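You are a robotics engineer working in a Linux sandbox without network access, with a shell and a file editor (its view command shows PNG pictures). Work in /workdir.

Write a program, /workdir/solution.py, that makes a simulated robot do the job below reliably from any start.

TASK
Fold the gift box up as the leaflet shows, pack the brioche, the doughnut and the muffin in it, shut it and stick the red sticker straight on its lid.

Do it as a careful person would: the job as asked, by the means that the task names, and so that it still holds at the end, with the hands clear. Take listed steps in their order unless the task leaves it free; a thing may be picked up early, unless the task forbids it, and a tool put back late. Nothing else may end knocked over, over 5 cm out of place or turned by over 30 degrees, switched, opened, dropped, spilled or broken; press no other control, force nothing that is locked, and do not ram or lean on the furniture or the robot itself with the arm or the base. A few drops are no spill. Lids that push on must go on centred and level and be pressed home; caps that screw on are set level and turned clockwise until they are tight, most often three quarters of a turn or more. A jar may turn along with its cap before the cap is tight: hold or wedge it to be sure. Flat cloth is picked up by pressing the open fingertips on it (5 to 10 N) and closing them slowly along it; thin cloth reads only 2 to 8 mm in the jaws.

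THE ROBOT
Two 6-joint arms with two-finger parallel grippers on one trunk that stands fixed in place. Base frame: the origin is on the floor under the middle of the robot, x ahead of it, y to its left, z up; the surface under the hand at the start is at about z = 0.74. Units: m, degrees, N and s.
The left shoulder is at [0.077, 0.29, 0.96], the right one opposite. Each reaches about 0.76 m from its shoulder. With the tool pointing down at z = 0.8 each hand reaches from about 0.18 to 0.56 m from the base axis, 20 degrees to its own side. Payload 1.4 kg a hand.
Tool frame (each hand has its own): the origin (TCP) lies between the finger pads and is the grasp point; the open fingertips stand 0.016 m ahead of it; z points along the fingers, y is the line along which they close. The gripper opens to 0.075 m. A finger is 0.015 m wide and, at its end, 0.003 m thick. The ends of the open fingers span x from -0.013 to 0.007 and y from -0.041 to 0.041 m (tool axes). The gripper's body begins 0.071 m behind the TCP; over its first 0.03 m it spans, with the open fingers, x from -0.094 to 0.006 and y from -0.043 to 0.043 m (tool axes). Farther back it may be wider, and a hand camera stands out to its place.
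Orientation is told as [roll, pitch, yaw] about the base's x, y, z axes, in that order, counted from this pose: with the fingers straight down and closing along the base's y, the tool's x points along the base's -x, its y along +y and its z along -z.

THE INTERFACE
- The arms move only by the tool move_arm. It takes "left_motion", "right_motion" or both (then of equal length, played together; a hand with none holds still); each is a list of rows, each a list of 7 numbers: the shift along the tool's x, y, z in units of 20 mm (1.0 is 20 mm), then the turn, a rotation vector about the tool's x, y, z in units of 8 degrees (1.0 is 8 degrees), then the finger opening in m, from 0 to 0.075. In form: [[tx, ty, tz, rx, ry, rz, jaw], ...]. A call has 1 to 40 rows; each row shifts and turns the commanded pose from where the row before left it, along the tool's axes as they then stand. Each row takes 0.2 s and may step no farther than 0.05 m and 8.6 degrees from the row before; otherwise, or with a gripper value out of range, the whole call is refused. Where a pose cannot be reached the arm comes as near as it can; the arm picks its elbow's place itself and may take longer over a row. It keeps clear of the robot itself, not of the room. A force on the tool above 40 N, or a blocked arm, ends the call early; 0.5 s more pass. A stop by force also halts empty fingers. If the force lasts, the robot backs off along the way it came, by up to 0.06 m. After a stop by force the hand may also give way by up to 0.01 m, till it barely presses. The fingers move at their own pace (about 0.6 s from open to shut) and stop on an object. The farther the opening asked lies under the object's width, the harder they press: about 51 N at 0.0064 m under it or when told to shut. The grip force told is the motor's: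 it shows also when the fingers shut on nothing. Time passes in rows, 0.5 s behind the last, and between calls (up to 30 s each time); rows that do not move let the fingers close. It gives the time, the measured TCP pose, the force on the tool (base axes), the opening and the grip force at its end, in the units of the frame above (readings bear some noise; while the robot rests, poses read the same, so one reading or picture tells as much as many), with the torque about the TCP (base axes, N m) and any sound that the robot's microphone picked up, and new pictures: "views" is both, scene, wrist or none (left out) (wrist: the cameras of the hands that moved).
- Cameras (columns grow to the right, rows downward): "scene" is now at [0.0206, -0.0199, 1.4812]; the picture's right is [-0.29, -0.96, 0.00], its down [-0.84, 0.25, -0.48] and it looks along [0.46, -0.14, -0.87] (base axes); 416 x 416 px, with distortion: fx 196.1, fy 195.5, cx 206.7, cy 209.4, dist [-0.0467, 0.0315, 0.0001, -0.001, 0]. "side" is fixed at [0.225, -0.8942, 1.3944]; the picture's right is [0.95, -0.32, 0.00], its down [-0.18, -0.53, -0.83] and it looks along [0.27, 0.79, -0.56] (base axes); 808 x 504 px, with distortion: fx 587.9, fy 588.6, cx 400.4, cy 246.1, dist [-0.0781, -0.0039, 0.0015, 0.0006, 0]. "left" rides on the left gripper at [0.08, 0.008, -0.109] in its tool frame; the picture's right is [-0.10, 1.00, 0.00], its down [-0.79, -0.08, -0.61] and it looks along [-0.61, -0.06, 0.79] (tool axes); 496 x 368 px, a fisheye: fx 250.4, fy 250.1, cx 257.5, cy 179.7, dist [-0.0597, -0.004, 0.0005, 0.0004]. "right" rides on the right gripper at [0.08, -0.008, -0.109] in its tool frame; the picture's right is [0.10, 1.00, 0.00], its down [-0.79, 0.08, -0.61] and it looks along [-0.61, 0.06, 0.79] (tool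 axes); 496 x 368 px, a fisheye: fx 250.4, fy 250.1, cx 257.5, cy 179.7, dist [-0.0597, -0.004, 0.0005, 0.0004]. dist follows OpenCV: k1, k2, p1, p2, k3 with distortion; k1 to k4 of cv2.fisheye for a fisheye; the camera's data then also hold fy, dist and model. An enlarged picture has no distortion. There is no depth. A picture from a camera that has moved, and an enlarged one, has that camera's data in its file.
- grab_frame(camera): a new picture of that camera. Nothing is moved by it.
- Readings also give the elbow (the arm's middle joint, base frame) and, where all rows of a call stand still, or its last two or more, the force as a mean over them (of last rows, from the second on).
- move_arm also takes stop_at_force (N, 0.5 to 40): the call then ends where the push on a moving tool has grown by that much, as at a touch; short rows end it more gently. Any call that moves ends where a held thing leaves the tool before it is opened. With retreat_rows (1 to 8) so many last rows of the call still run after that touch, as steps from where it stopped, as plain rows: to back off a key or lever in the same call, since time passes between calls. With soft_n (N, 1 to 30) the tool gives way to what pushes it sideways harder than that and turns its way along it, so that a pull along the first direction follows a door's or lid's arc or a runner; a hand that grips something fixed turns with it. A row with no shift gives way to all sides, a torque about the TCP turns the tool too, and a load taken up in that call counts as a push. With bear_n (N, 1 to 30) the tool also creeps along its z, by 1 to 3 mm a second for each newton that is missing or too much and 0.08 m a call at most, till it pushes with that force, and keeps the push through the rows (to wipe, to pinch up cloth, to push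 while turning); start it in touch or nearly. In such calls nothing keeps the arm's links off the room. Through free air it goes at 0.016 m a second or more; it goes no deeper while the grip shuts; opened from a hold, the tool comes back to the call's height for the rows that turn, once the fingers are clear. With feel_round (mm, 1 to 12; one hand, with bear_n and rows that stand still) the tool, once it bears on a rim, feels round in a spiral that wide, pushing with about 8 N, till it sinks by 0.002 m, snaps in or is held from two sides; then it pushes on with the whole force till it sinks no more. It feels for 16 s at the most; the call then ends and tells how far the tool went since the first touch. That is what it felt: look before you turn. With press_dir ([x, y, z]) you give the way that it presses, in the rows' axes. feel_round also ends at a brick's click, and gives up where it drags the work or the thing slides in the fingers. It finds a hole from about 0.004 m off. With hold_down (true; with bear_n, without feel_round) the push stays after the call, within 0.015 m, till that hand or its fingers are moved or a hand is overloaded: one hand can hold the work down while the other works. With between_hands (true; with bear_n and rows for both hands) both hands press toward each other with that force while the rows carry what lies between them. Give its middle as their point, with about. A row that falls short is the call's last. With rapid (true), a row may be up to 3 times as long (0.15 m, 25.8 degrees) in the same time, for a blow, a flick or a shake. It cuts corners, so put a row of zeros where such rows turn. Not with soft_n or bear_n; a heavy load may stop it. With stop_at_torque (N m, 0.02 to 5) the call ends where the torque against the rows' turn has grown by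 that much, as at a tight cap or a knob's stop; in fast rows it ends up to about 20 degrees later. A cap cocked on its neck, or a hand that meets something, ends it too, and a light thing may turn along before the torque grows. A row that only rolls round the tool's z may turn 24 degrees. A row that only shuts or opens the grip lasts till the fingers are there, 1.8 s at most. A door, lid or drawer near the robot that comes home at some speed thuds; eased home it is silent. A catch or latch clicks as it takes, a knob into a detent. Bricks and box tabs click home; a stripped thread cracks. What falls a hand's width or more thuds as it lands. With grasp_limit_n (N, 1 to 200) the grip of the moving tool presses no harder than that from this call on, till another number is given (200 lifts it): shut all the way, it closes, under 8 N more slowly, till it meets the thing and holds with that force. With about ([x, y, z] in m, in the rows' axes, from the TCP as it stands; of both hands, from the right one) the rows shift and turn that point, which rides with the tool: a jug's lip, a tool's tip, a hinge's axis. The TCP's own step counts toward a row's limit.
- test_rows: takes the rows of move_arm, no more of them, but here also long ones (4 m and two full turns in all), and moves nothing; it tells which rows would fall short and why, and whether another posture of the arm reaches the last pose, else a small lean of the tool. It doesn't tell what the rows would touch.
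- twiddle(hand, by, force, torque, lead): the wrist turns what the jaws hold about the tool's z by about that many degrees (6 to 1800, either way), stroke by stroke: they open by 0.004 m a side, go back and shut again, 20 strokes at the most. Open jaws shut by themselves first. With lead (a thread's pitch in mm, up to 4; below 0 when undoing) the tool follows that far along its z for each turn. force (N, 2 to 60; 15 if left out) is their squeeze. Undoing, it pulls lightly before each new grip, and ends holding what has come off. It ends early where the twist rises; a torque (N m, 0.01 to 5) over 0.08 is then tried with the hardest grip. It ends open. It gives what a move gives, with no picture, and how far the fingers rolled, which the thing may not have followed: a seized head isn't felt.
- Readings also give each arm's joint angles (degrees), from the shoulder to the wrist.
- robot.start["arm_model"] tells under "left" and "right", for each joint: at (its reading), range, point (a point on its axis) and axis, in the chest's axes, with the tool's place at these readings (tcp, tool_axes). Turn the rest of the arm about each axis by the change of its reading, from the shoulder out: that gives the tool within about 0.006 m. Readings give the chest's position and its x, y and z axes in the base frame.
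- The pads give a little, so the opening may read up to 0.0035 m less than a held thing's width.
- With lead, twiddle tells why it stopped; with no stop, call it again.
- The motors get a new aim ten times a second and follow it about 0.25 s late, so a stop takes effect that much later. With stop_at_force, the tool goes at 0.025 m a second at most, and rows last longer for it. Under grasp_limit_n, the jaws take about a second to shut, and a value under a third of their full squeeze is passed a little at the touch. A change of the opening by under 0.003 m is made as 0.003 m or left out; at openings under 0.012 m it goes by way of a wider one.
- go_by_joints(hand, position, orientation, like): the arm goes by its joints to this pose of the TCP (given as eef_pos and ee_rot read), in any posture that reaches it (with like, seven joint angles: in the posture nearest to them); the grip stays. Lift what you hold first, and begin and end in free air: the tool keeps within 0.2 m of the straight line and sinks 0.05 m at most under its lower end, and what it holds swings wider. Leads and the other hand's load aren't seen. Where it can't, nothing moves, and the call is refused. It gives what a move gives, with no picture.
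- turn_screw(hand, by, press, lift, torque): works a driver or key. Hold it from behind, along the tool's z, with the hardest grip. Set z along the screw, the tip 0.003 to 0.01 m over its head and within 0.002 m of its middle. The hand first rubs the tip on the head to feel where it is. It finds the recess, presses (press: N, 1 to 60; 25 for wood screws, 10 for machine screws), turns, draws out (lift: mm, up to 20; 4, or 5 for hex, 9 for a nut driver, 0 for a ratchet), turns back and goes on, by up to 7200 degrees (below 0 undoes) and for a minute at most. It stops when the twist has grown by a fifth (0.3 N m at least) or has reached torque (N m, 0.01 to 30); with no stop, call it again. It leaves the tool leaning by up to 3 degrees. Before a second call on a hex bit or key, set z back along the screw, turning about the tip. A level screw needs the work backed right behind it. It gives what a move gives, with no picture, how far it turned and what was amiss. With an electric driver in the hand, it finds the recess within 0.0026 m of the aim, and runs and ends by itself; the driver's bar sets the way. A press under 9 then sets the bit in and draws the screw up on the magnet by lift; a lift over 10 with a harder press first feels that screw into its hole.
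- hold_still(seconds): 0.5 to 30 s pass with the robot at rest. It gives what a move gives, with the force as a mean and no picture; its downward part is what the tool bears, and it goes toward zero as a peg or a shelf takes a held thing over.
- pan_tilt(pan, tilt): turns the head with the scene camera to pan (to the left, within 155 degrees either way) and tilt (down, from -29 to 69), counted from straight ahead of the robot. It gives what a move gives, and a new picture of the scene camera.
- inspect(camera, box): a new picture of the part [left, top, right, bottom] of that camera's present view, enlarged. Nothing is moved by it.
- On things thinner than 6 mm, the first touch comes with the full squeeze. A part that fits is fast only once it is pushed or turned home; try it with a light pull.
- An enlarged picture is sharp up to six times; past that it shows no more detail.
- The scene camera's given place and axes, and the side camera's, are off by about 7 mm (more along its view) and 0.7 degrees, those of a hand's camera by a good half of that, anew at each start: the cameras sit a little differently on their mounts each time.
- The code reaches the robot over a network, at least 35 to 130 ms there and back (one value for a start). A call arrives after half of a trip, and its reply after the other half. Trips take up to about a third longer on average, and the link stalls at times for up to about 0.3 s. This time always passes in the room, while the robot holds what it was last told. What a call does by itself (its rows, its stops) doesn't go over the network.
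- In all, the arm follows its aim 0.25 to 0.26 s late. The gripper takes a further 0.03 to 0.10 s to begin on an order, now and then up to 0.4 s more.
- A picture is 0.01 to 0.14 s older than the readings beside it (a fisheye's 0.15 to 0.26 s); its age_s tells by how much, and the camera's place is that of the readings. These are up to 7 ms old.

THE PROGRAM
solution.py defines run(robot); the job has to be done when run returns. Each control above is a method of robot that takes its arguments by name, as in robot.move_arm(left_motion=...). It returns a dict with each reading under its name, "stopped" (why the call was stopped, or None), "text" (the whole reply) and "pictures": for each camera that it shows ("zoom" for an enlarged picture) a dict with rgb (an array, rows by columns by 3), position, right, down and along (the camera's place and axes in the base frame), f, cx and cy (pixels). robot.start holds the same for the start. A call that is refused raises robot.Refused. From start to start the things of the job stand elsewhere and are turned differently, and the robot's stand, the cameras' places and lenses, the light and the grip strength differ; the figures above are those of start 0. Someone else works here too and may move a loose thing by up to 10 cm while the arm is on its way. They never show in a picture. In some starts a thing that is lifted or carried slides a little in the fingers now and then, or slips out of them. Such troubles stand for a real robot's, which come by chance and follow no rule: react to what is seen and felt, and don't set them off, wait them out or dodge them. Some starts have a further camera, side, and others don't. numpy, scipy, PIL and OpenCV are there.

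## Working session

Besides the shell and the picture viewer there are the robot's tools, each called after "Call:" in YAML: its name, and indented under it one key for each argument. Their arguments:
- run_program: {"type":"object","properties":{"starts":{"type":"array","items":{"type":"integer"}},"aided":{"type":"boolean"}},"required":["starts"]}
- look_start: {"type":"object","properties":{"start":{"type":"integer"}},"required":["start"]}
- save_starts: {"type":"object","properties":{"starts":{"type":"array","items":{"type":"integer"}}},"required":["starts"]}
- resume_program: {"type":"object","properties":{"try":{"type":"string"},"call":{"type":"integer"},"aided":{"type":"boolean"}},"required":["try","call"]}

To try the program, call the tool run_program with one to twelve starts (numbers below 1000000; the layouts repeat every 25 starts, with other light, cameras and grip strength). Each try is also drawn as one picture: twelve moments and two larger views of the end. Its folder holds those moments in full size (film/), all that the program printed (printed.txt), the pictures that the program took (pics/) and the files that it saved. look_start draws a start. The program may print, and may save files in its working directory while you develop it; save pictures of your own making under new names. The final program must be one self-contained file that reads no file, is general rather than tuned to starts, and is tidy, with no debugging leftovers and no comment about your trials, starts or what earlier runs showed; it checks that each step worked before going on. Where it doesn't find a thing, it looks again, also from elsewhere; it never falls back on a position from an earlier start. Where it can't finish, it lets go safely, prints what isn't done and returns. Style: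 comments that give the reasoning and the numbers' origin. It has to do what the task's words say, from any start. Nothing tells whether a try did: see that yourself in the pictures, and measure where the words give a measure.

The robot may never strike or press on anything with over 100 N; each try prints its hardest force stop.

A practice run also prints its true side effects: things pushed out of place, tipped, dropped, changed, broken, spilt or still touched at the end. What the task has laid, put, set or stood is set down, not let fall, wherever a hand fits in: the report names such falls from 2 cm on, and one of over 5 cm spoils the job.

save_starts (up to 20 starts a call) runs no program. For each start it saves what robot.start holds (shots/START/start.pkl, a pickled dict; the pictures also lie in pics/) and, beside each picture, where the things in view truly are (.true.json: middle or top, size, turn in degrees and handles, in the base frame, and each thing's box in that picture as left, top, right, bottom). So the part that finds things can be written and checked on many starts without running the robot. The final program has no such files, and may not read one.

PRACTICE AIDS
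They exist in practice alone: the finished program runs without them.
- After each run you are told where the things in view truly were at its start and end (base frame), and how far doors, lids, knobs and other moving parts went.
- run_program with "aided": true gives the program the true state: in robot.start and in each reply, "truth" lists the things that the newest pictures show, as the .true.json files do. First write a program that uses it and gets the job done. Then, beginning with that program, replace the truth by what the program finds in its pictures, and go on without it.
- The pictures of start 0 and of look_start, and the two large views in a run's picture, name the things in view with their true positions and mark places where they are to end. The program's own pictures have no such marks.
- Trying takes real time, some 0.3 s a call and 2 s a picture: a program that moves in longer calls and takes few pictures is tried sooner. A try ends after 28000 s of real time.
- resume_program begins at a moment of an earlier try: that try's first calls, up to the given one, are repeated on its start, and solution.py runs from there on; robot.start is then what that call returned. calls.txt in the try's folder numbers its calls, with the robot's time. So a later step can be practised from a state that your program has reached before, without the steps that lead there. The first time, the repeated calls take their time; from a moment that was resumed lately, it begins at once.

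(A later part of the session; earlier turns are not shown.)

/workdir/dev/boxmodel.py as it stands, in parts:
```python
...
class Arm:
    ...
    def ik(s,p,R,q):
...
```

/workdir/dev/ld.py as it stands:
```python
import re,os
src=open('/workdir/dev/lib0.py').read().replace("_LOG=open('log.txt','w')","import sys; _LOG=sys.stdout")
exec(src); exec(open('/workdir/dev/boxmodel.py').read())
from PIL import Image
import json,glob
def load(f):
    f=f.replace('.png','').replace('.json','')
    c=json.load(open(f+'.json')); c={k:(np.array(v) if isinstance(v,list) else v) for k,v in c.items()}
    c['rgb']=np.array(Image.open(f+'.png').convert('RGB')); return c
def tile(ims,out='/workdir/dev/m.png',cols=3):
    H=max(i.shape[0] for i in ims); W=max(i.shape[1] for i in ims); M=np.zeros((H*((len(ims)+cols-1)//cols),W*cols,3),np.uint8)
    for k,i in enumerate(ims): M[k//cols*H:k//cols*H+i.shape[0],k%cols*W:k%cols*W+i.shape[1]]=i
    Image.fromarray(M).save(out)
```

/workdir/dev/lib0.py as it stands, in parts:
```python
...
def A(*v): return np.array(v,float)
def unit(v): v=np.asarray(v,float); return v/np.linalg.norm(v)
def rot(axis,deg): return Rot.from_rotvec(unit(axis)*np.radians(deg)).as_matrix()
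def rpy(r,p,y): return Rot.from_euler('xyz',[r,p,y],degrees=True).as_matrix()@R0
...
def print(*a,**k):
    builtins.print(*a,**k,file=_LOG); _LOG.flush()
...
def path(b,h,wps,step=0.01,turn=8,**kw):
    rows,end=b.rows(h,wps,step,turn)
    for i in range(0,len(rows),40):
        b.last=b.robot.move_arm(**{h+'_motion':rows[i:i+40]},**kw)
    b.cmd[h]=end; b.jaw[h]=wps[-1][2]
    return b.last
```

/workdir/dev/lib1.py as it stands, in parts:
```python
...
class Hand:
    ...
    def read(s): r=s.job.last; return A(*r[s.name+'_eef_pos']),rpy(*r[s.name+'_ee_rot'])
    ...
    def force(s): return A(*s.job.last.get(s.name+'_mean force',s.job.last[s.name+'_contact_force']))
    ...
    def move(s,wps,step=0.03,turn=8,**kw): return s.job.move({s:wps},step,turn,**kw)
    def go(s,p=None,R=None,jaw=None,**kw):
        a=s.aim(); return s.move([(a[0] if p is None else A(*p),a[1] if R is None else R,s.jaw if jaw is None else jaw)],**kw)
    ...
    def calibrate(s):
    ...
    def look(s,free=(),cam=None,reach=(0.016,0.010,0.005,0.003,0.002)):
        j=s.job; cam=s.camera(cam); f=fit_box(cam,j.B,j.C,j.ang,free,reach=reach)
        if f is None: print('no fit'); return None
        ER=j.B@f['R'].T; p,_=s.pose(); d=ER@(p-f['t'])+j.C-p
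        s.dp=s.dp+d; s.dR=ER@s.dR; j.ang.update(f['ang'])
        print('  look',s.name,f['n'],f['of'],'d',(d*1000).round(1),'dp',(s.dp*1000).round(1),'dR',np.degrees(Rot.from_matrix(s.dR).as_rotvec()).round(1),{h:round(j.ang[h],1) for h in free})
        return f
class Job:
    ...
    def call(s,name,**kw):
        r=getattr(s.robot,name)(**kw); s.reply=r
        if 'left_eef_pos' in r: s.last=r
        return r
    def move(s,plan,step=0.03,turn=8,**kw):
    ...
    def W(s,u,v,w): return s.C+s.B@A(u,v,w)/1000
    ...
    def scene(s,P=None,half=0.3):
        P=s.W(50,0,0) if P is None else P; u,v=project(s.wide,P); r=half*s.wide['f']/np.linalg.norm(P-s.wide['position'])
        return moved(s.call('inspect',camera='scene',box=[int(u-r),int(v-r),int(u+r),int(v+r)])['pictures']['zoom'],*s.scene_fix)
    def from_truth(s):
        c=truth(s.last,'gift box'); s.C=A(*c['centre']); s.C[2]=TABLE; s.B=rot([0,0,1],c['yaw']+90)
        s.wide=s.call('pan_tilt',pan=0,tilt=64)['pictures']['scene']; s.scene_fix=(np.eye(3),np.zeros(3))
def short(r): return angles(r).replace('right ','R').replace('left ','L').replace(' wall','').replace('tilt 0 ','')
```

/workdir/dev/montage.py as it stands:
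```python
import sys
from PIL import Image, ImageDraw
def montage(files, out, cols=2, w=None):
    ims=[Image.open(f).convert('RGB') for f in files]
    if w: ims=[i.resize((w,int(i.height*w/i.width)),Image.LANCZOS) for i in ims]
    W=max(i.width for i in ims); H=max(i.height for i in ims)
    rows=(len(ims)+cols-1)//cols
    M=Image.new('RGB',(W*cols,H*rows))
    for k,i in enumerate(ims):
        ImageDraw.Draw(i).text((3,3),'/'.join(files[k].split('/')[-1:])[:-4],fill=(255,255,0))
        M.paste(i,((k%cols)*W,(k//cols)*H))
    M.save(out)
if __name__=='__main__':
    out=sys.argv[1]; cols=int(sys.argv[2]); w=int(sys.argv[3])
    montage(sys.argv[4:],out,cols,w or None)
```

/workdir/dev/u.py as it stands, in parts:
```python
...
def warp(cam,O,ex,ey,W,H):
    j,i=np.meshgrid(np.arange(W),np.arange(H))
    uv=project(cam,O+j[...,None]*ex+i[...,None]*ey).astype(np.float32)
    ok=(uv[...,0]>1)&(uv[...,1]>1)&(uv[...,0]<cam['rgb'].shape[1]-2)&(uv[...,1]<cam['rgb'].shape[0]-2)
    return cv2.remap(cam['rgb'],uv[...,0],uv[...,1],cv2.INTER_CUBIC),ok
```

Call:
run_program:
  starts: [21]
  aided: true

```text
start 21: the program ran to its end; ended at 82 s after 70 calls; force stops 0; side effects: gift box is still touched; picture: runs/011_start21/film.png
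truly, at the start (base frame, m): gift box middle [0.389, -0.005, 0.741], turned -88.0 degrees; brioche middle [0.395, 0.295, 0.757]; gift box inside top [0.393, -0.005, 0.742], turned -88.0 degrees; doughnut middle [0.486, 0.296, 0.758]; muffin middle [0.575, 0.292, 0.758]; red sticker middle [0.529, -0.349, 0.815], turned -90.0 degrees; gift box left front ear middle [0.306, 0.129, 0.741], turned to -0.0 degrees (shut 90.0, open 0.0); gift box left wall top middle [0.383, 0.169, 0.741], turned to 0.0 degrees (shut 90.0, open 0.0); gift box left inner wall middle [0.383, 0.199, 0.741], turned to 0.0 degrees (shut 90.0, open 0.0); gift box left outer wall middle [0.384, 0.139, 0.741], turned to 0.0 degrees (shut 90.0, open 0.0); gift box left back ear middle [0.463, 0.133, 0.741], turned to 0.0 degrees (shut 90.0, open 0.0); gift box front wall middle [0.309, -0.007, 0.741], turned to -0.0 degrees (shut 90.0, open 0.0); cocoa bun packet middle [0.455, -0.64, 0.819], turned -90.0 degrees; gift box right inner wall middle [0.394, -0.209, 0.741], turned to 0.0 degrees (shut 90.0, open 0.0); green label clip middle [0.36, -0.695, 0.777], turned -90.0 degrees; gift box back wall middle [0.469, -0.003, 0.741], turned to -0.0 degrees (shut 90.0, open 0.0)
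truly, at the end (base frame, m): gift box middle [0.396, 0.025, 0.741], turned -86.0 degrees; brioche middle [0.395, 0.295, 0.757]; gift box inside top [0.4, 0.025, 0.742], turned -86.0 degrees; doughnut middle [0.486, 0.296, 0.758]; muffin middle [0.575, 0.292, 0.758]; red sticker middle [0.529, -0.349, 0.815], turned -90.0 degrees; gift box front wall middle [0.316, 0.02, 0.741], turned to 0.0 degrees (shut 90.0, open 0.0); gift box back wall middle [0.476, 0.03, 0.741], turned to -0.0 degrees (shut 90.0, open 0.0); gift box right inner wall middle [0.409, -0.178, 0.744], turned to 3.2 degrees (shut 90.0, open 0.0); gift box right wall top middle [0.407, -0.149, 0.741], turned to 2.2 degrees (shut 90.0, open 0.0); gift box left outer wall middle [0.387, 0.169, 0.741], turned to 0.0 degrees (shut 90.0, open 0.0); gift box right outer wall middle [0.405, -0.118, 0.741], turned to -0.0 degrees (shut 90.0, open 0.0); gift box left front ear middle [0.309, 0.156, 0.741], turned to 0.0 degrees (shut 90.0, open 0.0); gift box left back ear middle [0.465, 0.166, 0.741], turned to 0.0 degrees (shut 90.0, open 0.0); gift box lid middle [0.555, 0.035, 0.741], turned to -0.0 degrees (shut 90.0, open 0.0); gift box left wall top middle [0.385, 0.199, 0.741], turned to -0.0 degrees (shut 90.0, open 0.0)
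truly, parts that move: gift box left front ear turns from 90 (shut) to 0 (open) degrees: -0 at the start, -0 to -0 on the way, 0 at the end; gift box left wall top turns from 90 (shut) to 0 (open) degrees: 0 at the start, 0 to 0 on the way, -0 at the end; gift box left inner wall turns from 90 (shut) to 0 (open) degrees: 0 at the start, 0 to 0 on the way, -0 at the end; gift box left outer wall turns from 90 (shut) to 0 (open) degrees: 0 at the start, 0 to 0.1 on the way, 0 at the end; gift box left back ear turns from 90 (shut) to 0 (open) degrees: 0 at the start, 0 to 0 on the way, 0 at the end; gift box front wall turns from 90 (shut) to 0 (open) degrees: -0 at the start, -0 to -0 on the way, 0 at the end; gift box right inner wall turns from 90 (shut) to 0 (open) degrees: 0 at the start, 0 to 19.4 on the way, 3.2 at the end; gift box back wall turns from 90 (shut) to 0 (open) degrees: -0 at the start, -0 to -0 on the way, -0 at the end
```

```bash
cd /workdir; d=$(ls -d runs/* | tail -1); cat $d/log.txt | cut -c1-220; python3 dev/montage.py dev/m.png 4 400 $(ls $d/pics/*zoom.png | tail -12)
```

```text
left mount [-0.5 -4.  -6. ] [-0.33  0.    0.58]
right mount [ 1.   2.2 -3.2] [ 0.12  0.   -0.21]
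  look left 275 418 d [  4.8   6.9 -10.3] dp [  4.8   6.9 -10.3] dR [ 0.6  1.8 -0.1] {}
  look right 299 416 d [ 3.2 -5.1 -1. ] dp [ 3.2 -5.1 -1. ] dR [-0.5  1.4 -0.9] {}
  look left 269 419 d [ 2.9  2.9 -4.6] dp [  7.7   9.8 -14.9] dR [1.5 1.7 0.2] {}
TRIAL right -75 162 20 38 3
  look right 115 407 d [-0.2  0.1  2.8] dp [ 3.  -5.   1.8] dR [-0.   1.7 -0.8] {}
  look right 108 404 d [ 0.3 -0.6 -1.5] dp [ 3.3 -5.6  0.3] dR [-0.2  1.8 -0.9] {'fearR': np.float64(2.2)}
down [ -73.3 -173.7    1.2] [-0.3 -2.2  5.5] box [0.389, -0.005, 0.741] -88.0 
  look right 120 403 d [ 3.2 -8.  -1. ] dp [  6.5 -13.6  -0.7] dR [-1.1  1.7  0.3] {'fearR': np.float64(3.0)}
push [ -72.6 -161.2    0.7] [ 0.7 -4.5  4.8] box [0.389, -0.001, 0.741] -90.0 
  look right 127 403 d [ 7.  -9.5  0.2] dp [ 13.5 -23.1  -0.6] dR [-1.   1.9  3.8] {'fearR': np.float64(2.9)}
8 [ -72.  -161.     1.5] [ 0.2 -4.3  1.6] box [0.389, 0.004, 0.741] -93.0 
  look right 130 403 d [ 5.4 -7.9 -1. ] dp [ 18.9 -31.   -1.5] dR [-1.   1.9  6.3] {'fearR': np.float64(2.5)}
16 [ -77.1 -160.9    1. ] [ 0.7 -3.1 -0.7] box [0.389, 0.008, 0.741] -96.0 
32 [ -79.8 -131.5   16.4] [-0.2 -0.4 -1.4] box [0.389, 0.009, 0.741] -96.0 
60 [ -77.7 -131.3   27.5] [ 0.9  0.  -0.3] box [0.389, 0.009, 0.741] -96.0 
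88 [ -76.1 -116.7   35.8] [-2.2  0.5  1.5] box [0.389, 0.009, 0.741] -96.0 
away [ -77.  -178.   108.5] [ 0.2  0.  -0.6] box [0.389, 0.009, 0.741] -96.0 
TRIAL right 75 162 35 38 3
  look right 207 415 d [ 0.6 23.9  3.4] dp [19.5 -7.1  1.9] dR [0.1 2.2 7.4] {}
  look right 228 409 d [ 3.7 -0.7 -2.1] dp [23.2 -7.7 -0.3] dR [0.2 2.1 7.3] {'bearR': np.float64(0.4)}
down [  80.4 -170.9    1. ] [ 0.  -1.4  3.5] box [0.389, 0.009, 0.741] -96.0 
  look right 184 410 d [-14.7 -14.7  -1. ] dp [  8.5 -22.5  -1.2] dR [-0.1  2.1  3.2] {'bearR': np.float64(-2.0)}
push [  61.7 -160.5    1.4] [ 1.2 -6.7  4.6] box [0.394, 0.015, 0.741] -92.0 
  look right 214 410 d [-10.4 -11.5  -0.3] dp [ -2.  -34.   -1.5] dR [-0.3  2.  -0.4] {'bearR': np.float64(-1.1)}
8 [  64.  -162.2    1.1] [-0.5 -6.1  0. ] box [0.396, 0.022, 0.741] -89.0 
  look right 187 414 d [ -4.9 -11.7  -1.4] dp [ -6.9 -45.6  -3. ] dR [-1.1  2.1 -3.3] {'bearR': np.float64(-0.2)}
16 [  64.1 -142.6    6.8] [-1.7 -0.8  1.3] box [0.396, 0.026, 0.741] -86.0 
32 [  74.8 -129.1   17.7] [-2.5 -0.3  0. ] box [0.396, 0.026, 0.741] -86.0 
60 [  72.2 -130.8   25.3] [0.4 0.6 0.6] box [0.396, 0.026, 0.741] -86.0 
88 [  73.8 -118.6   34. ] [0.7 1.3 0.4] box [0.396, 0.026, 0.741] -86.0 
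away [  73.  -179.1  104.7] [-2.4 -0.4  0.9] box [0.396, 0.026, 0.741] -86.0 
TRIAL right 0 232 10 38 3
  look right 258 407 d [-5.9 10.9  5.9] dp [-12.8 -34.8   2.9] dR [ 0.   1.9 -2.9] {}
  look right 231 406 d [ 0.4 -0.3 -2. ] dp [-12.4 -35.1   0.9] dR [ 0.1  1.9 -2.9] {'innerR': np.float64(1.1)}
down [  -1.7 -242.2    0.8] [-1.2 -0.7  2.5] box [0.396, 0.026, 0.741] -86.0 
  look right 212 407 d [ 0.8 -2.9 -1.1] dp [-11.6 -38.   -0.1] dR [-0.4  1.9 -2.8] {'innerR': np.float64(0.8)}
push [  -2.5 -230.6    0.3] [-0.3 -6.5  0.5] box [0.396, 0.025, 0.741] -86.0 
  look right 208 407 d [-0.3 -0.5 -1. ] dp [-11.9 -38.4  -1.1] dR [-0.3  1.9 -2.9] {'innerR': np.float64(3.3)}
8 [  -2.3 -230.6    2.2] [ 0.4 -7.1  0. ] box [0.396, 0.025, 0.741] -86.0 Router=1.2
  look right 195 408 d [0.2 0.2 0.7] dp [-11.7 -38.2  -0.5] dR [-0.5  1.8 -2.9] {'innerR': np.float64(8.3)}
16 [  -2.3 -230.3    7.2] [ 0.5 -6.  -0.3] box [0.396, 0.025, 0.741] -86.0 Rinner=1.3 Rwall top=1.4 Router=2.1
32 [  -2.6 -227.8   20.1] [-0.2 -4.6  0.8] box [0.396, 0.025, 0.741] -86.0 Rinner=10.2 Rwall top=10.2
60 [  -2.5 -220.7   35.1] [ 0.3 -4.5  0.6] box [0.396, 0.025, 0.741] -86.0 Rinner=19.4 Rwall top=18.0
88 [   0.1 -182.9   44.2] [ 0.1 -0.9  0. ] box [0.396, 0.025, 0.741] -86.0 Rwall top=2.2 Rinner=3.2
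away [  -2.6 -249.1  105.9] [-0.1  0.   0.5] box [0.396, 0.025, 0.741] -86.0 Rinner=3.2 Rwall top=2.2
box [0.396, 0.025, 0.741] -86.0 Rinner=3.2 Rwall top=2.2
```

View /workdir/dev/m.png

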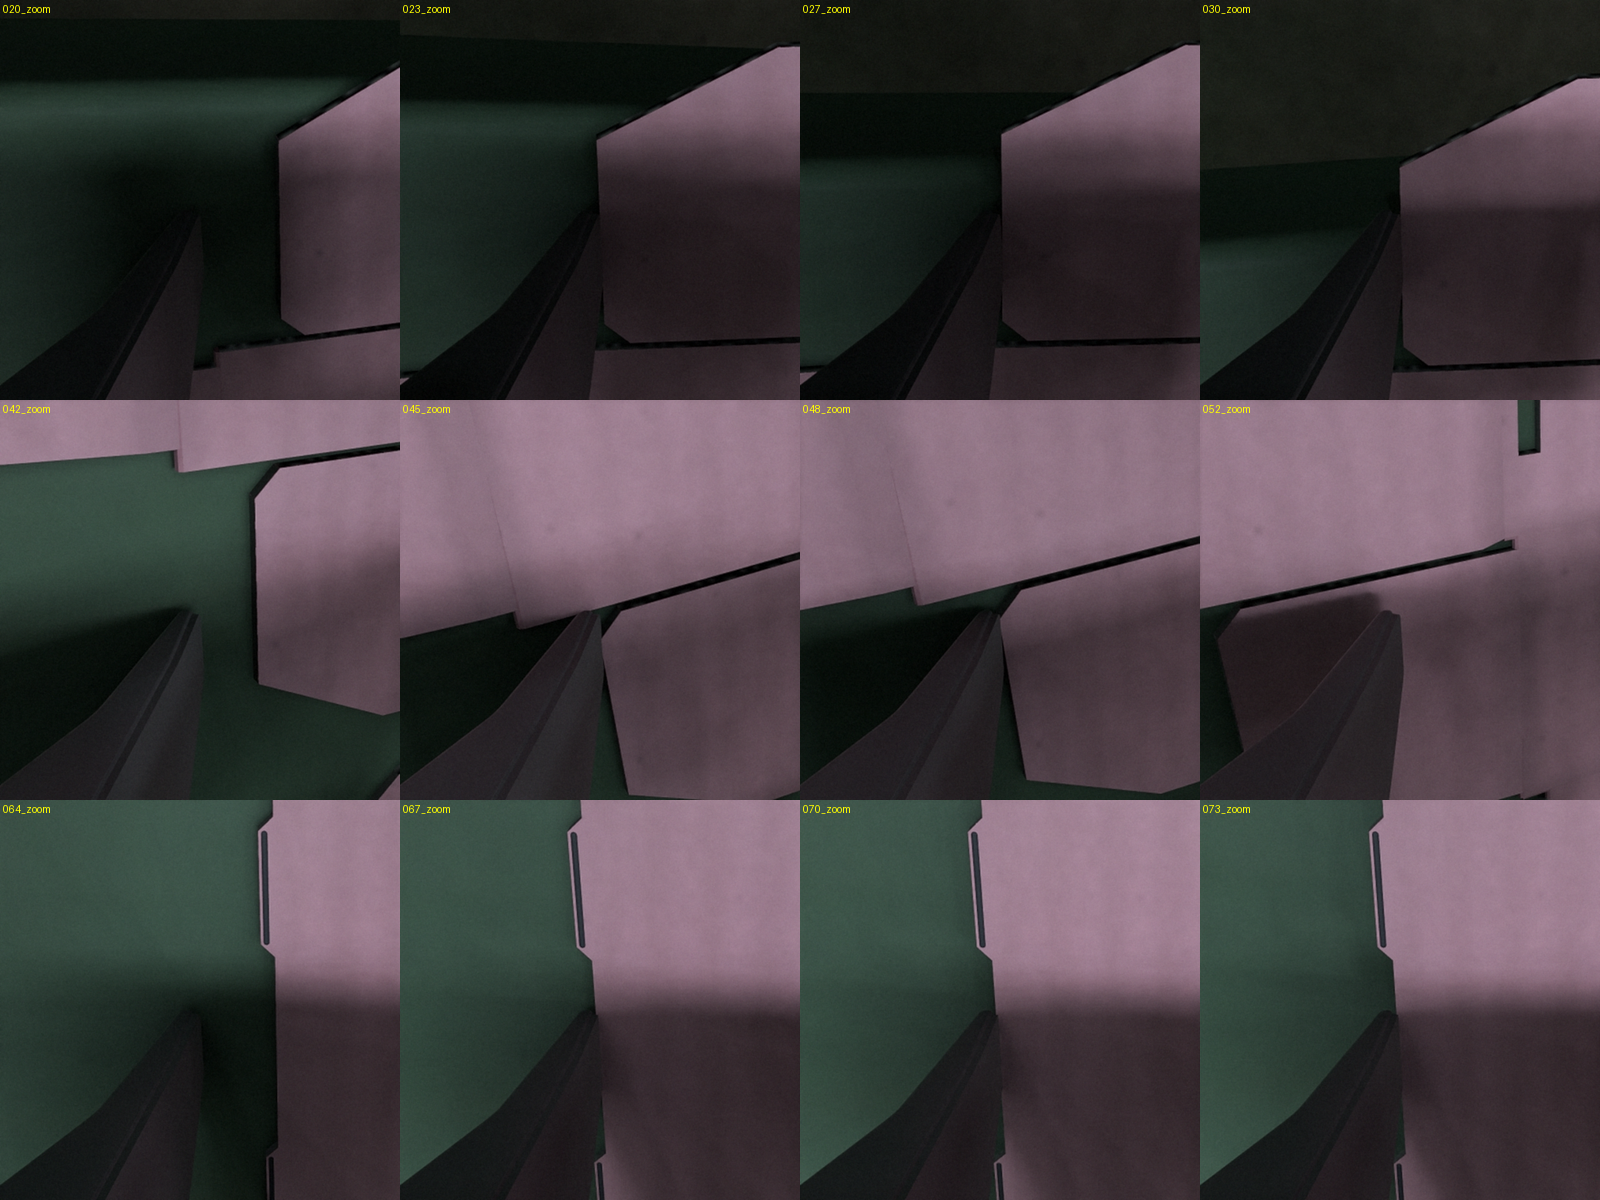

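```bash
cd /workdir; cat > dev/e6.py <<'E'
def run(robot):
    j=Job(robot); j.from_truth(); W=j.W; B=j.B; L,R=j.L,j.R
    j.move({L:[(W(0,200,130),B@rpy(0,0,0),0.075)],R:[(W(0,-60,130),B@rpy(0,0,0),0.075)]})
    L.calibrate(); R.calibrate(); R.look()
    j.move({L:[(W(30,90,100),B@rpy(-25,0,0),0)],R:[(W(-60,-120,120),B@rpy(15,-30,0),0.0)]}); L.look(); L.go(W(30,70,25)); L.go(W(35,70,-15),step=0.01)
    def tip(u,w,pitch,v=-70):
        Rr=B@rpy(15,pitch,0); return (W(u,v,w)-Rr@A(0,0,0.016),Rr,0)
    R.move([tip(-125,40,-30)]); R.look()
    R.move([tip(-122,-12,-30),tip(-104,-12,-30)],0.01); print(short(j.last))
    def arc(a,r=42): return tip(-52-r*np.cos(np.radians(a))-5*np.sin(np.radians(a)),r*np.sin(np.radians(a))-5*np.cos(np.radians(a)),-30+min(a,90)/3)
    for top in(30,60,90,110,135,160):
        R.move([arc(a) for a in range(0,top+1,10)],0.02); print('to',top,short(j.last),R.force())
        j.scene(W(-40,0,20),0.15)
        R.move([arc(a) for a in range(top,-1,-10)],0.02); print('  back',short(j.last))
        j.call('hold_still',seconds=3); print('  3s',short(j.last))
    j.call('hold_still',seconds=30); print('  30s',short(j.last))
    j.call('hold_still',seconds=30); print('  60s',short(j.last))
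    j.scene(W(-40,0,20),0.15)
E
cat dev/lib0.py dev/boxmodel.py dev/lib1.py dev/e6.py > solution.py; python3 -m py_compile solution.py
```

```text
(no output)
```

Call:
run_program:
  starts: [21]
  aided: true

```text
start 21: the program ran to its end; ended at 114 s after 41 calls; force stops 0; side effects: gift box is still touched; picture: runs/012_start21/film.png
truly, at the start (base frame, m): gift box middle [0.389, -0.005, 0.741], turned -88.0 degrees; brioche middle [0.395, 0.295, 0.757]; gift box inside top [0.393, -0.005, 0.742], turned -88.0 degrees; doughnut middle [0.486, 0.296, 0.758]; muffin middle [0.575, 0.292, 0.758]; red sticker middle [0.529, -0.349, 0.815], turned -90.0 degrees; gift box left front ear middle [0.306, 0.129, 0.741], turned to -0.0 degrees (shut 90.0, open 0.0); gift box left wall top middle [0.383, 0.169, 0.741], turned to 0.0 degrees (shut 90.0, open 0.0); gift box left inner wall middle [0.383, 0.199, 0.741], turned to 0.0 degrees (shut 90.0, open 0.0); gift box left outer wall middle [0.384, 0.139, 0.741], turned to 0.0 degrees (shut 90.0, open 0.0); gift box left back ear middle [0.463, 0.133, 0.741], turned to 0.0 degrees (shut 90.0, open 0.0); gift box front wall middle [0.309, -0.007, 0.741], turned to -0.0 degrees (shut 90.0, open 0.0); cocoa bun packet middle [0.455, -0.64, 0.819], turned -90.0 degrees; gift box right inner wall middle [0.394, -0.209, 0.741], turned to 0.0 degrees (shut 90.0, open 0.0); green label clip middle [0.36, -0.695, 0.777], turned -90.0 degrees; gift box back wall middle [0.469, -0.003, 0.741], turned to -0.0 degrees (shut 90.0, open 0.0)
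truly, at the end (base frame, m): gift box middle [0.392, -0.008, 0.741], turned -88.0 degrees; brioche middle [0.395, 0.295, 0.757]; gift box inside top [0.396, -0.008, 0.742], turned -88.0 degrees; doughnut middle [0.486, 0.296, 0.758]; muffin middle [0.575, 0.292, 0.758]; red sticker middle [0.529, -0.349, 0.815], turned -90.0 degrees; gift box right front ear middle [0.317, -0.147, 0.741], turned to 0.0 degrees (shut 90.0, open 0.0); gift box left outer wall middle [0.388, 0.135, 0.741], turned to 0.0 degrees (shut 90.0, open 0.0); gift box front wall middle [0.312, -0.011, 0.741], turned to 0.0 degrees (shut 90.0, open 0.0); gift box left back ear middle [0.466, 0.13, 0.741], turned to 0.0 degrees (shut 90.0, open 0.0); gift box back wall middle [0.472, -0.006, 0.741], turned to 0.0 degrees (shut 90.0, open 0.0); gift box left wall top middle [0.387, 0.166, 0.741], turned to -0.0 degrees (shut 90.0, open 0.0); gift box right outer wall middle [0.395, -0.152, 0.741], turned to -0.0 degrees (shut 90.0, open 0.0); gift box left front ear middle [0.31, 0.125, 0.741], turned to -0.0 degrees (shut 90.0, open 0.0); gift box left inner wall middle [0.386, 0.196, 0.741], turned to -0.0 degrees (shut 90.0, open 0.0); gift box right wall top middle [0.396, -0.183, 0.741], turned to -0.0 degrees (shut 90.0, open 0.0)
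truly, parts that move: gift box left front ear turns from 90 (shut) to 0 (open) degrees: -0 at the start, -0 to -0 on the way, -0 at the end; gift box left wall top turns from 90 (shut) to 0 (open) degrees: 0 at the start, 0 to 0 on the way, -0 at the end; gift box left inner wall turns from 90 (shut) to 0 (open) degrees: 0 at the start, 0 to 0 on the way, -0 at the end; gift box left outer wall turns from 90 (shut) to 0 (open) degrees: 0 at the start, 0 to 0 on the way, 0 at the end; gift box left back ear turns from 90 (shut) to 0 (open) degrees: 0 at the start, 0 to 0 on the way, 0 at the end; gift box front wall turns from 90 (shut) to 0 (open) degrees: -0 at the start, -0 to -0 on the way, 0 at the end; gift box right inner wall turns from 90 (shut) to 0 (open) degrees: 0 at the start, 0 to 0 on the way, 0 at the end; gift box back wall turns from 90 (shut) to 0 (open) degrees: -0 at the start, -0 to -0 on the way, 0 at the end
```

```bash
cd /workdir; d=$(ls -d runs/* | tail -1); cat $d/log.txt | cut -c1-220; python3 dev/montage.py dev/m.png 4 320 $(ls $d/pics/*zoom.png | tail -7)
```

```text
left mount [-0.2 -4.  -6.4] [-0.3   0.    0.54]
right mount [ 1.2  2.2 -3.2] [ 0.14  0.   -0.24]
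  look right 301 416 d [ 3.5 -5.4 -1.1] dp [ 3.5 -5.4 -1.1] dR [-0.6  1.6 -0.9] {}
  look left 263 418 d [  6.8   6.2 -14.7] dp [  6.8   6.2 -14.7] dR [1.1 1.8 0.2] {}
  !! ["right hand out of reach, approached as far as the arm can: row 3 (row 3: the arm would meet the robot's body; short by 0.017 m and 0.0 degrees)"]
  STOP None
  look right 307 399 d [-3.  -0.3 -4.9] dp [ 0.5 -5.7 -6. ] dR [-0.7  1.7 -0. ] {}
  !! ["right hand out of reach, approached as far as the arm can: row 1 (row 1: the arm would meet the robot's body; short by 0.009 m and 0.0 degrees)"]
  STOP None
box [0.391, -0.008, 0.741] -88.0 
  !! ["right hand out of reach, approached as far as the arm can: row 1 (row 1: the arm would meet the robot's body; short by 0.017 m and 0.0 degrees)"]
  STOP None
to 30 box [0.391, -0.008, 0.741] -88.0  [ 0.   0.2 -0.4]
  !! ["right hand out of reach, approached as far as the arm can: row 1 (row 1: the arm would meet the robot's body; short by 0.017 m and 3.0 degrees)"]
  STOP None
  back box [0.391, -0.008, 0.741] -88.0 
  3s box [0.391, -0.008, 0.741] -88.0 
  !! ["right hand out of reach, approached as far as the arm can: row 1 (row 1: the arm would meet the robot's body; short by 0.018 m and 0.0 degrees)"]
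  STOP None
to 60 box [0.391, -0.008, 0.741] -88.0  [ 0.5 -0.2 -0.2]
  !! ["right hand out of reach, approached as far as the arm can: row 6 (row 6: the arm would meet the robot's body; short by 0.007 m and 3.0 degrees)"]
  STOP None
  back box [0.391, -0.008, 0.741] -88.0 
  3s box [0.391, -0.008, 0.741] -88.0 
  !! ["right hand out of reach, approached as far as the arm can: row 1 (row 1: the arm would meet the robot's body; short by 0.014 m and 6.0 degrees)"]
  STOP None
to 90 box [0.391, -0.008, 0.741] -88.0  [ 0.4  0.2 -0.2]
  !! ["right hand out of reach, approached as far as the arm can: row 9 (row 9: the arm would meet the robot's body; short by 0.006 m and 3.0 degrees)"]
  STOP None
  back box [0.391, -0.008, 0.741] -88.0 
  3s box [0.391, -0.008, 0.741] -88.0 
  !! ["right hand out of reach, approached as far as the arm can: row 1 (row 1: the arm would meet the robot's body; short by 0.014 m and 6.0 degrees)"]
  STOP None
to 110 box [0.391, -0.008, 0.741] -88.0  [ 0.9  0.6 -0.4]
  !! ["right hand out of reach, approached as far as the arm can: row 11 (row 11: the arm would meet the robot's body; short by 0.005 m and 2.0 degrees)"]
  STOP None
  back box [0.391, -0.008, 0.741] -88.0 
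  3s box [0.391, -0.008, 0.741] -88.0 
  !! ["right hand out of reach, approached as far as the arm can: row 1 (row 1: the arm would meet the robot's body; short by 0.015 m and 6.0 degrees)"]
  STOP None
to 135 box [0.391, -0.008, 0.741] -88.0  [-0.1  0.9  0.4]
  !! ["right hand out of reach, approached as far as the arm can: row 15 (row 15: the arm would meet the robot's body; short by 0.008 m and 3.0 degrees)"]
  STOP None
  back box [0.391, -0.008, 0.741] -88.0 
  3s box [0.391, -0.008, 0.741] -88.0 
  !! ["right hand out of reach, approached as far as the arm can: row 1 (row 1: the arm would meet the robot's body; short by 0.014 m and 6.0 degrees)"]
  STOP None
to 160 box [0.391, -0.008, 0.741] -88.0  [ 0.8  0.7 -1.3]
  !! ["right hand out of reach, approached as far as the arm can: row 17 (row 17: the arm would meet the robot's body; short by 0.006 m and 3.0 degrees)"]
  STOP None
  back box [0.391, -0.008, 0.741] -88.0 
  3s box [0.391, -0.008, 0.741] -88.0 
  30s box [0.391, -0.008, 0.741] -88.0 
  60s box [0.392, -0.008, 0.741] -88.0 
```

View /workdir/dev/m.png

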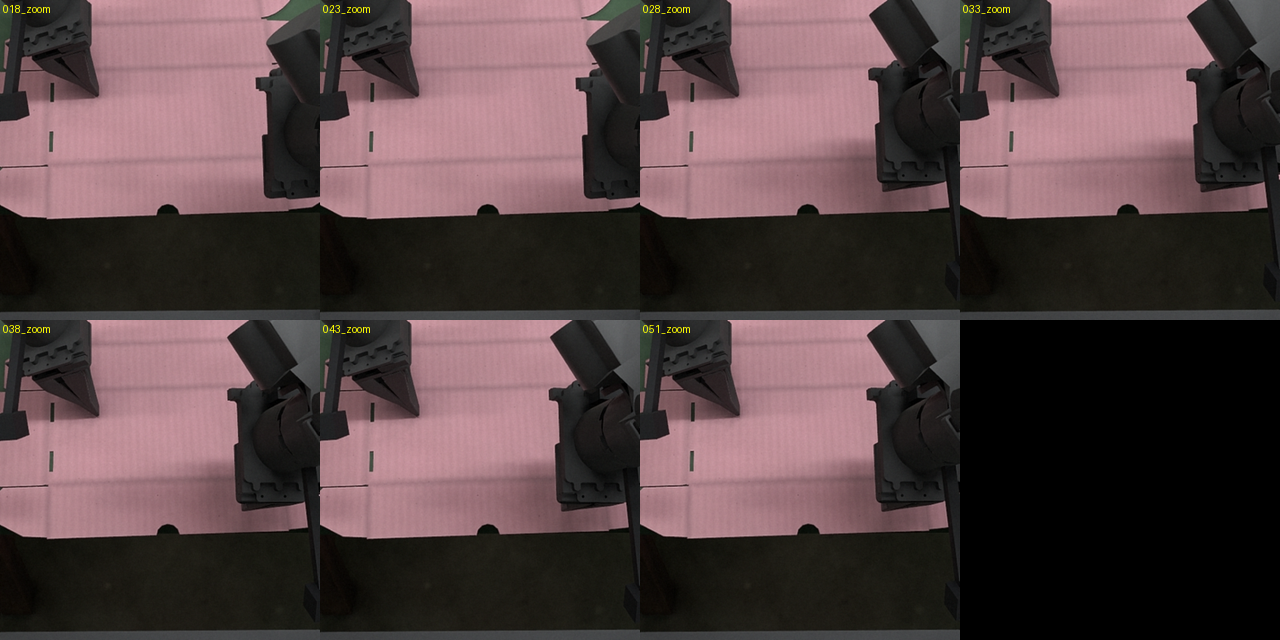

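```bash
cd /workdir; cat > dev/e7.py <<'E'
def run(robot):
    import re
    j=Job(robot); L,R=j.L,j.R; rng=np.random.default_rng(0); data=[]
    home={L:A(0.33,0.33,0.86),R:A(0.33,-0.33,0.86)}
    j.move({h:[(home[h],rpy(0,0,0),0.0)] for h in(L,R)})
    def ok(h,p,Rm):
        q=h.arm.ik(p,Rm,h.q()); return q is not None and (q>h.arm.lim[:,0]+8).all() and (q<h.arm.lim[:,1]-8).all()
    def rows(h,poses):
        keep=h.cp,h.cR,h.jaw; r=h.rows(poses); h.cp,h.cR,h.jaw=keep; return r
    t0=time.time()
    while len(data)<140:
        Rm=rpy(rng.uniform(-45,45),rng.uniform(-60,20),0); Rm=Rm@rot([0,0,1],rng.uniform(-110,110)); jaw=rng.choice([0,0.075])
        p=A(0.38,rng.uniform(-0.4,0.1),rng.uniform(0.75,0.88))
        if not ok(R,p,Rm): continue
        poses=[(p-A(0.007*k,0,0),Rm,jaw) for k in range(40)]
        data.append(('body',{'right':poses},robot.test_rows(right_motion=rows(R,poses))['text']))
    print(time.time()-t0)
    while len(data)<340:
        P={}
        c=A(rng.uniform(0.33,0.42),rng.uniform(-0.05,0.05),0.77)
        for h in(L,R):
            Rm=rpy(-h.sg*rng.uniform(-20,40),rng.uniform(-30,20),0)@rot([0,0,1],rng.uniform(-110,110)); jaw=rng.choice([0,0.075])
            p=c+A(rng.uniform(-0.06,0.06),0,rng.uniform(0,0.08))
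            P[h]=[(p+A(0,h.sg*(0.19-0.005*k),0),Rm,jaw) for k in range(40)]
        if not all(ok(h,*P[h][k][:2]) for h in P for k in(0,30)): continue
        data.append(('hands',{h.name:P[h] for h in P},robot.test_rows(**{h.name+'_motion':rows(h,P[h]) for h in P})['text']))
    print(time.time()-t0)
    pickle.dump((robot.start,data),open('data.pkl','wb'))
E
cat dev/lib0.py dev/boxmodel.py dev/lib1.py dev/e7.py > solution.py; python3 -m py_compile solution.py
cat > dev/a4.py <<'E'
exec(open('/workdir/dev/ld.py').read())
import sys; sys.path.insert(0,'dev'); from u import warp
d='runs/005_start16/pics/'; ims=[]
for f,p,r,plane in [('013',[0.3405,-0.2053,1.0037],[34.8,-17.5,11.7],'xz'),('018',[0.3403,-0.2059,1.0025],[34.6,-17.3,11.8],'xz'),('022',[0.3409,-0.2057,1.0009],[19.9,32.8,-67.1],'yz')]:
    c=load(d+f+'_zoom'); R=rpy(*r); p=A(*p); s=0.0004
    print(R.T@unit(p-c['position']))
    if plane=='xz': O=p+R@A(-0.13,0,-0.2); ex=R[:,0]*s
    else: O=p+R@A(0.006,-0.1,-0.2); ex=R[:,1]*s
    im,_=warp(c,O,ex,R[:,2]*s,600,600); im=np.clip(im*1.8,0,255).astype(np.uint8)
    for k in range(0,600,50): im[k,::4]=255; im[::4,k]=255
    ims.append(im)
tile(ims)
E
python3 dev/a4.py
```

```text
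[-0.1933 -0.8604  0.4715]
[-0.1942 -0.8592  0.4734]
[-0.8558  0.2042  0.4753]
```

Call:
run_program:
  starts: [21]

```text
start 21: the program ran to its end; ended at 22 s after 341 calls; force stops 0; side effects: none; picture: runs/013_start21/film.png
truly, at the start (base frame, m): gift box middle [0.389, -0.005, 0.741], turned -88.0 degrees; brioche middle [0.395, 0.295, 0.757]; gift box inside top [0.393, -0.005, 0.742], turned -88.0 degrees; doughnut middle [0.486, 0.296, 0.758]; muffin middle [0.575, 0.292, 0.758]; red sticker middle [0.529, -0.349, 0.815], turned -90.0 degrees; gift box left front ear middle [0.306, 0.129, 0.741], turned to -0.0 degrees (shut 90.0, open 0.0); gift box left wall top middle [0.383, 0.169, 0.741], turned to 0.0 degrees (shut 90.0, open 0.0); gift box left inner wall middle [0.383, 0.199, 0.741], turned to 0.0 degrees (shut 90.0, open 0.0); gift box left outer wall middle [0.384, 0.139, 0.741], turned to 0.0 degrees (shut 90.0, open 0.0); gift box left back ear middle [0.463, 0.133, 0.741], turned to 0.0 degrees (shut 90.0, open 0.0); gift box front wall middle [0.309, -0.007, 0.741], turned to -0.0 degrees (shut 90.0, open 0.0); cocoa bun packet middle [0.455, -0.64, 0.819], turned -90.0 degrees; gift box right inner wall middle [0.394, -0.209, 0.741], turned to 0.0 degrees (shut 90.0, open 0.0); green label clip middle [0.36, -0.695, 0.777], turned -90.0 degrees; gift box back wall middle [0.469, -0.003, 0.741], turned to -0.0 degrees (shut 90.0, open 0.0)
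truly, at the end (base frame, m): gift box middle [0.389, -0.005, 0.741], turned -88.0 degrees; brioche middle [0.395, 0.295, 0.757]; gift box inside top [0.393, -0.005, 0.742], turned -88.0 degrees; doughnut middle [0.486, 0.296, 0.758]; muffin middle [0.575, 0.292, 0.758]; red sticker middle [0.529, -0.349, 0.815], turned -90.0 degrees; gift box right inner wall middle [0.394, -0.209, 0.741], turned to 0.0 degrees (shut 90.0, open 0.0); gift box left inner wall middle [0.383, 0.199, 0.741], turned to 0.0 degrees (shut 90.0, open 0.0); gift box right wall top middle [0.394, -0.179, 0.741], turned to 0.0 degrees (shut 90.0, open 0.0); gift box left wall top middle [0.383, 0.169, 0.741], turned to 0.0 degrees (shut 90.0, open 0.0); gift box right front ear middle [0.314, -0.143, 0.741], turned to -0.0 degrees (shut 90.0, open 0.0); gift box right outer wall middle [0.393, -0.149, 0.741], turned to 0.0 degrees (shut 90.0, open 0.0); gift box left outer wall middle [0.384, 0.139, 0.741], turned to 0.0 degrees (shut 90.0, open 0.0); gift box left front ear middle [0.306, 0.129, 0.741], turned to -0.0 degrees (shut 90.0, open 0.0); gift box left back ear middle [0.463, 0.133, 0.741], turned to 0.0 degrees (shut 90.0, open 0.0); gift box right back ear middle [0.471, -0.139, 0.741], turned to 0.0 degrees (shut 90.0, open 0.0)
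truly, parts that move: gift box left front ear turns from 90 (shut) to 0 (open) degrees: -0 at the start, -0 to -0 on the way, -0 at the end; gift box left wall top turns from 90 (shut) to 0 (open) degrees: 0 at the start, 0 to 0 on the way, 0 at the end; gift box left inner wall turns from 90 (shut) to 0 (open) degrees: 0 at the start, 0 to 0 on the way, 0 at the end; gift box left outer wall turns from 90 (shut) to 0 (open) degrees: 0 at the start, 0 to 0 on the way, 0 at the end; gift box left back ear turns from 90 (shut) to 0 (open) degrees: 0 at the start, 0 to 0 on the way, 0 at the end; gift box front wall turns from 90 (shut) to 0 (open) degrees: -0 at the start, -0 to -0 on the way, -0 at the end; gift box right inner wall turns from 90 (shut) to 0 (open) degrees: 0 at the start, 0 to 0 on the way, 0 at the end; gift box back wall turns from 90 (shut) to 0 (open) degrees: -0 at the start, -0 to -0 on the way, -0 at the end
```

View /workdir/dev/m.png

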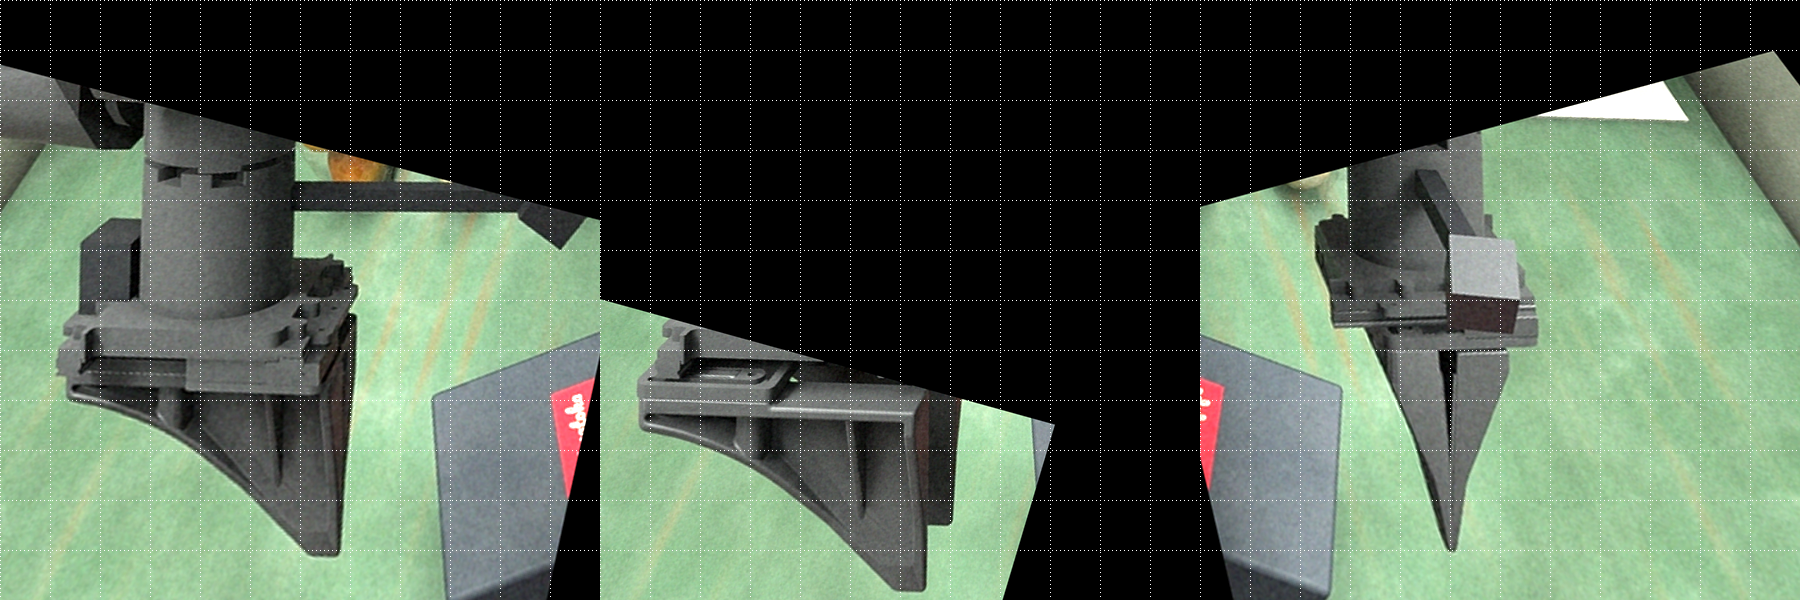

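```bash
cd /workdir; d=$(ls -d runs/* | tail -1); cat $d/log.txt | cut -c1-220; python3 - <<E
import pickle,re,collections
st,data=pickle.load(open('$d/data.pkl','rb'))
c=collections.Counter()
for k,P,t in data:
    c[k,tuple(re.findall(r'(\w+) hand would fall short.*?\(row \d+: ([^;]*)',t))]+=1
for k,v in c.most_common(30): print(v,k)
E
```

```text
31.765792846679688
72.46449637413025
141 ('hands', ())
125 ('body', (('right', "the arm would meet the robot's body"),))
40 ('hands', (('left', 'the arm would meet the other arm'),))
11 ('body', (('right', 'joint 6 at its end (1 is at the shoulder)'),))
11 ('hands', (('right', 'the arm would meet the other arm'),))
4 ('hands', (('left', 'joint 4 at its end (1 is at the shoulder)'),))
2 ('body', ())
2 ('body', (('right', 'joint 3 at its end (1 is at the shoulder)'),))
2 ('hands', (('left', 'the arm would meet the other arm'), ('right', 'joint 4 at its end (1 is at the shoulder)')))
1 ('hands', (('left', 'the arm would meet the other arm'), ('right', "the arm would meet the robot's body")))
1 ('hands', (('right', 'joint 4 at its end (1 is at the shoulder)'),))
```

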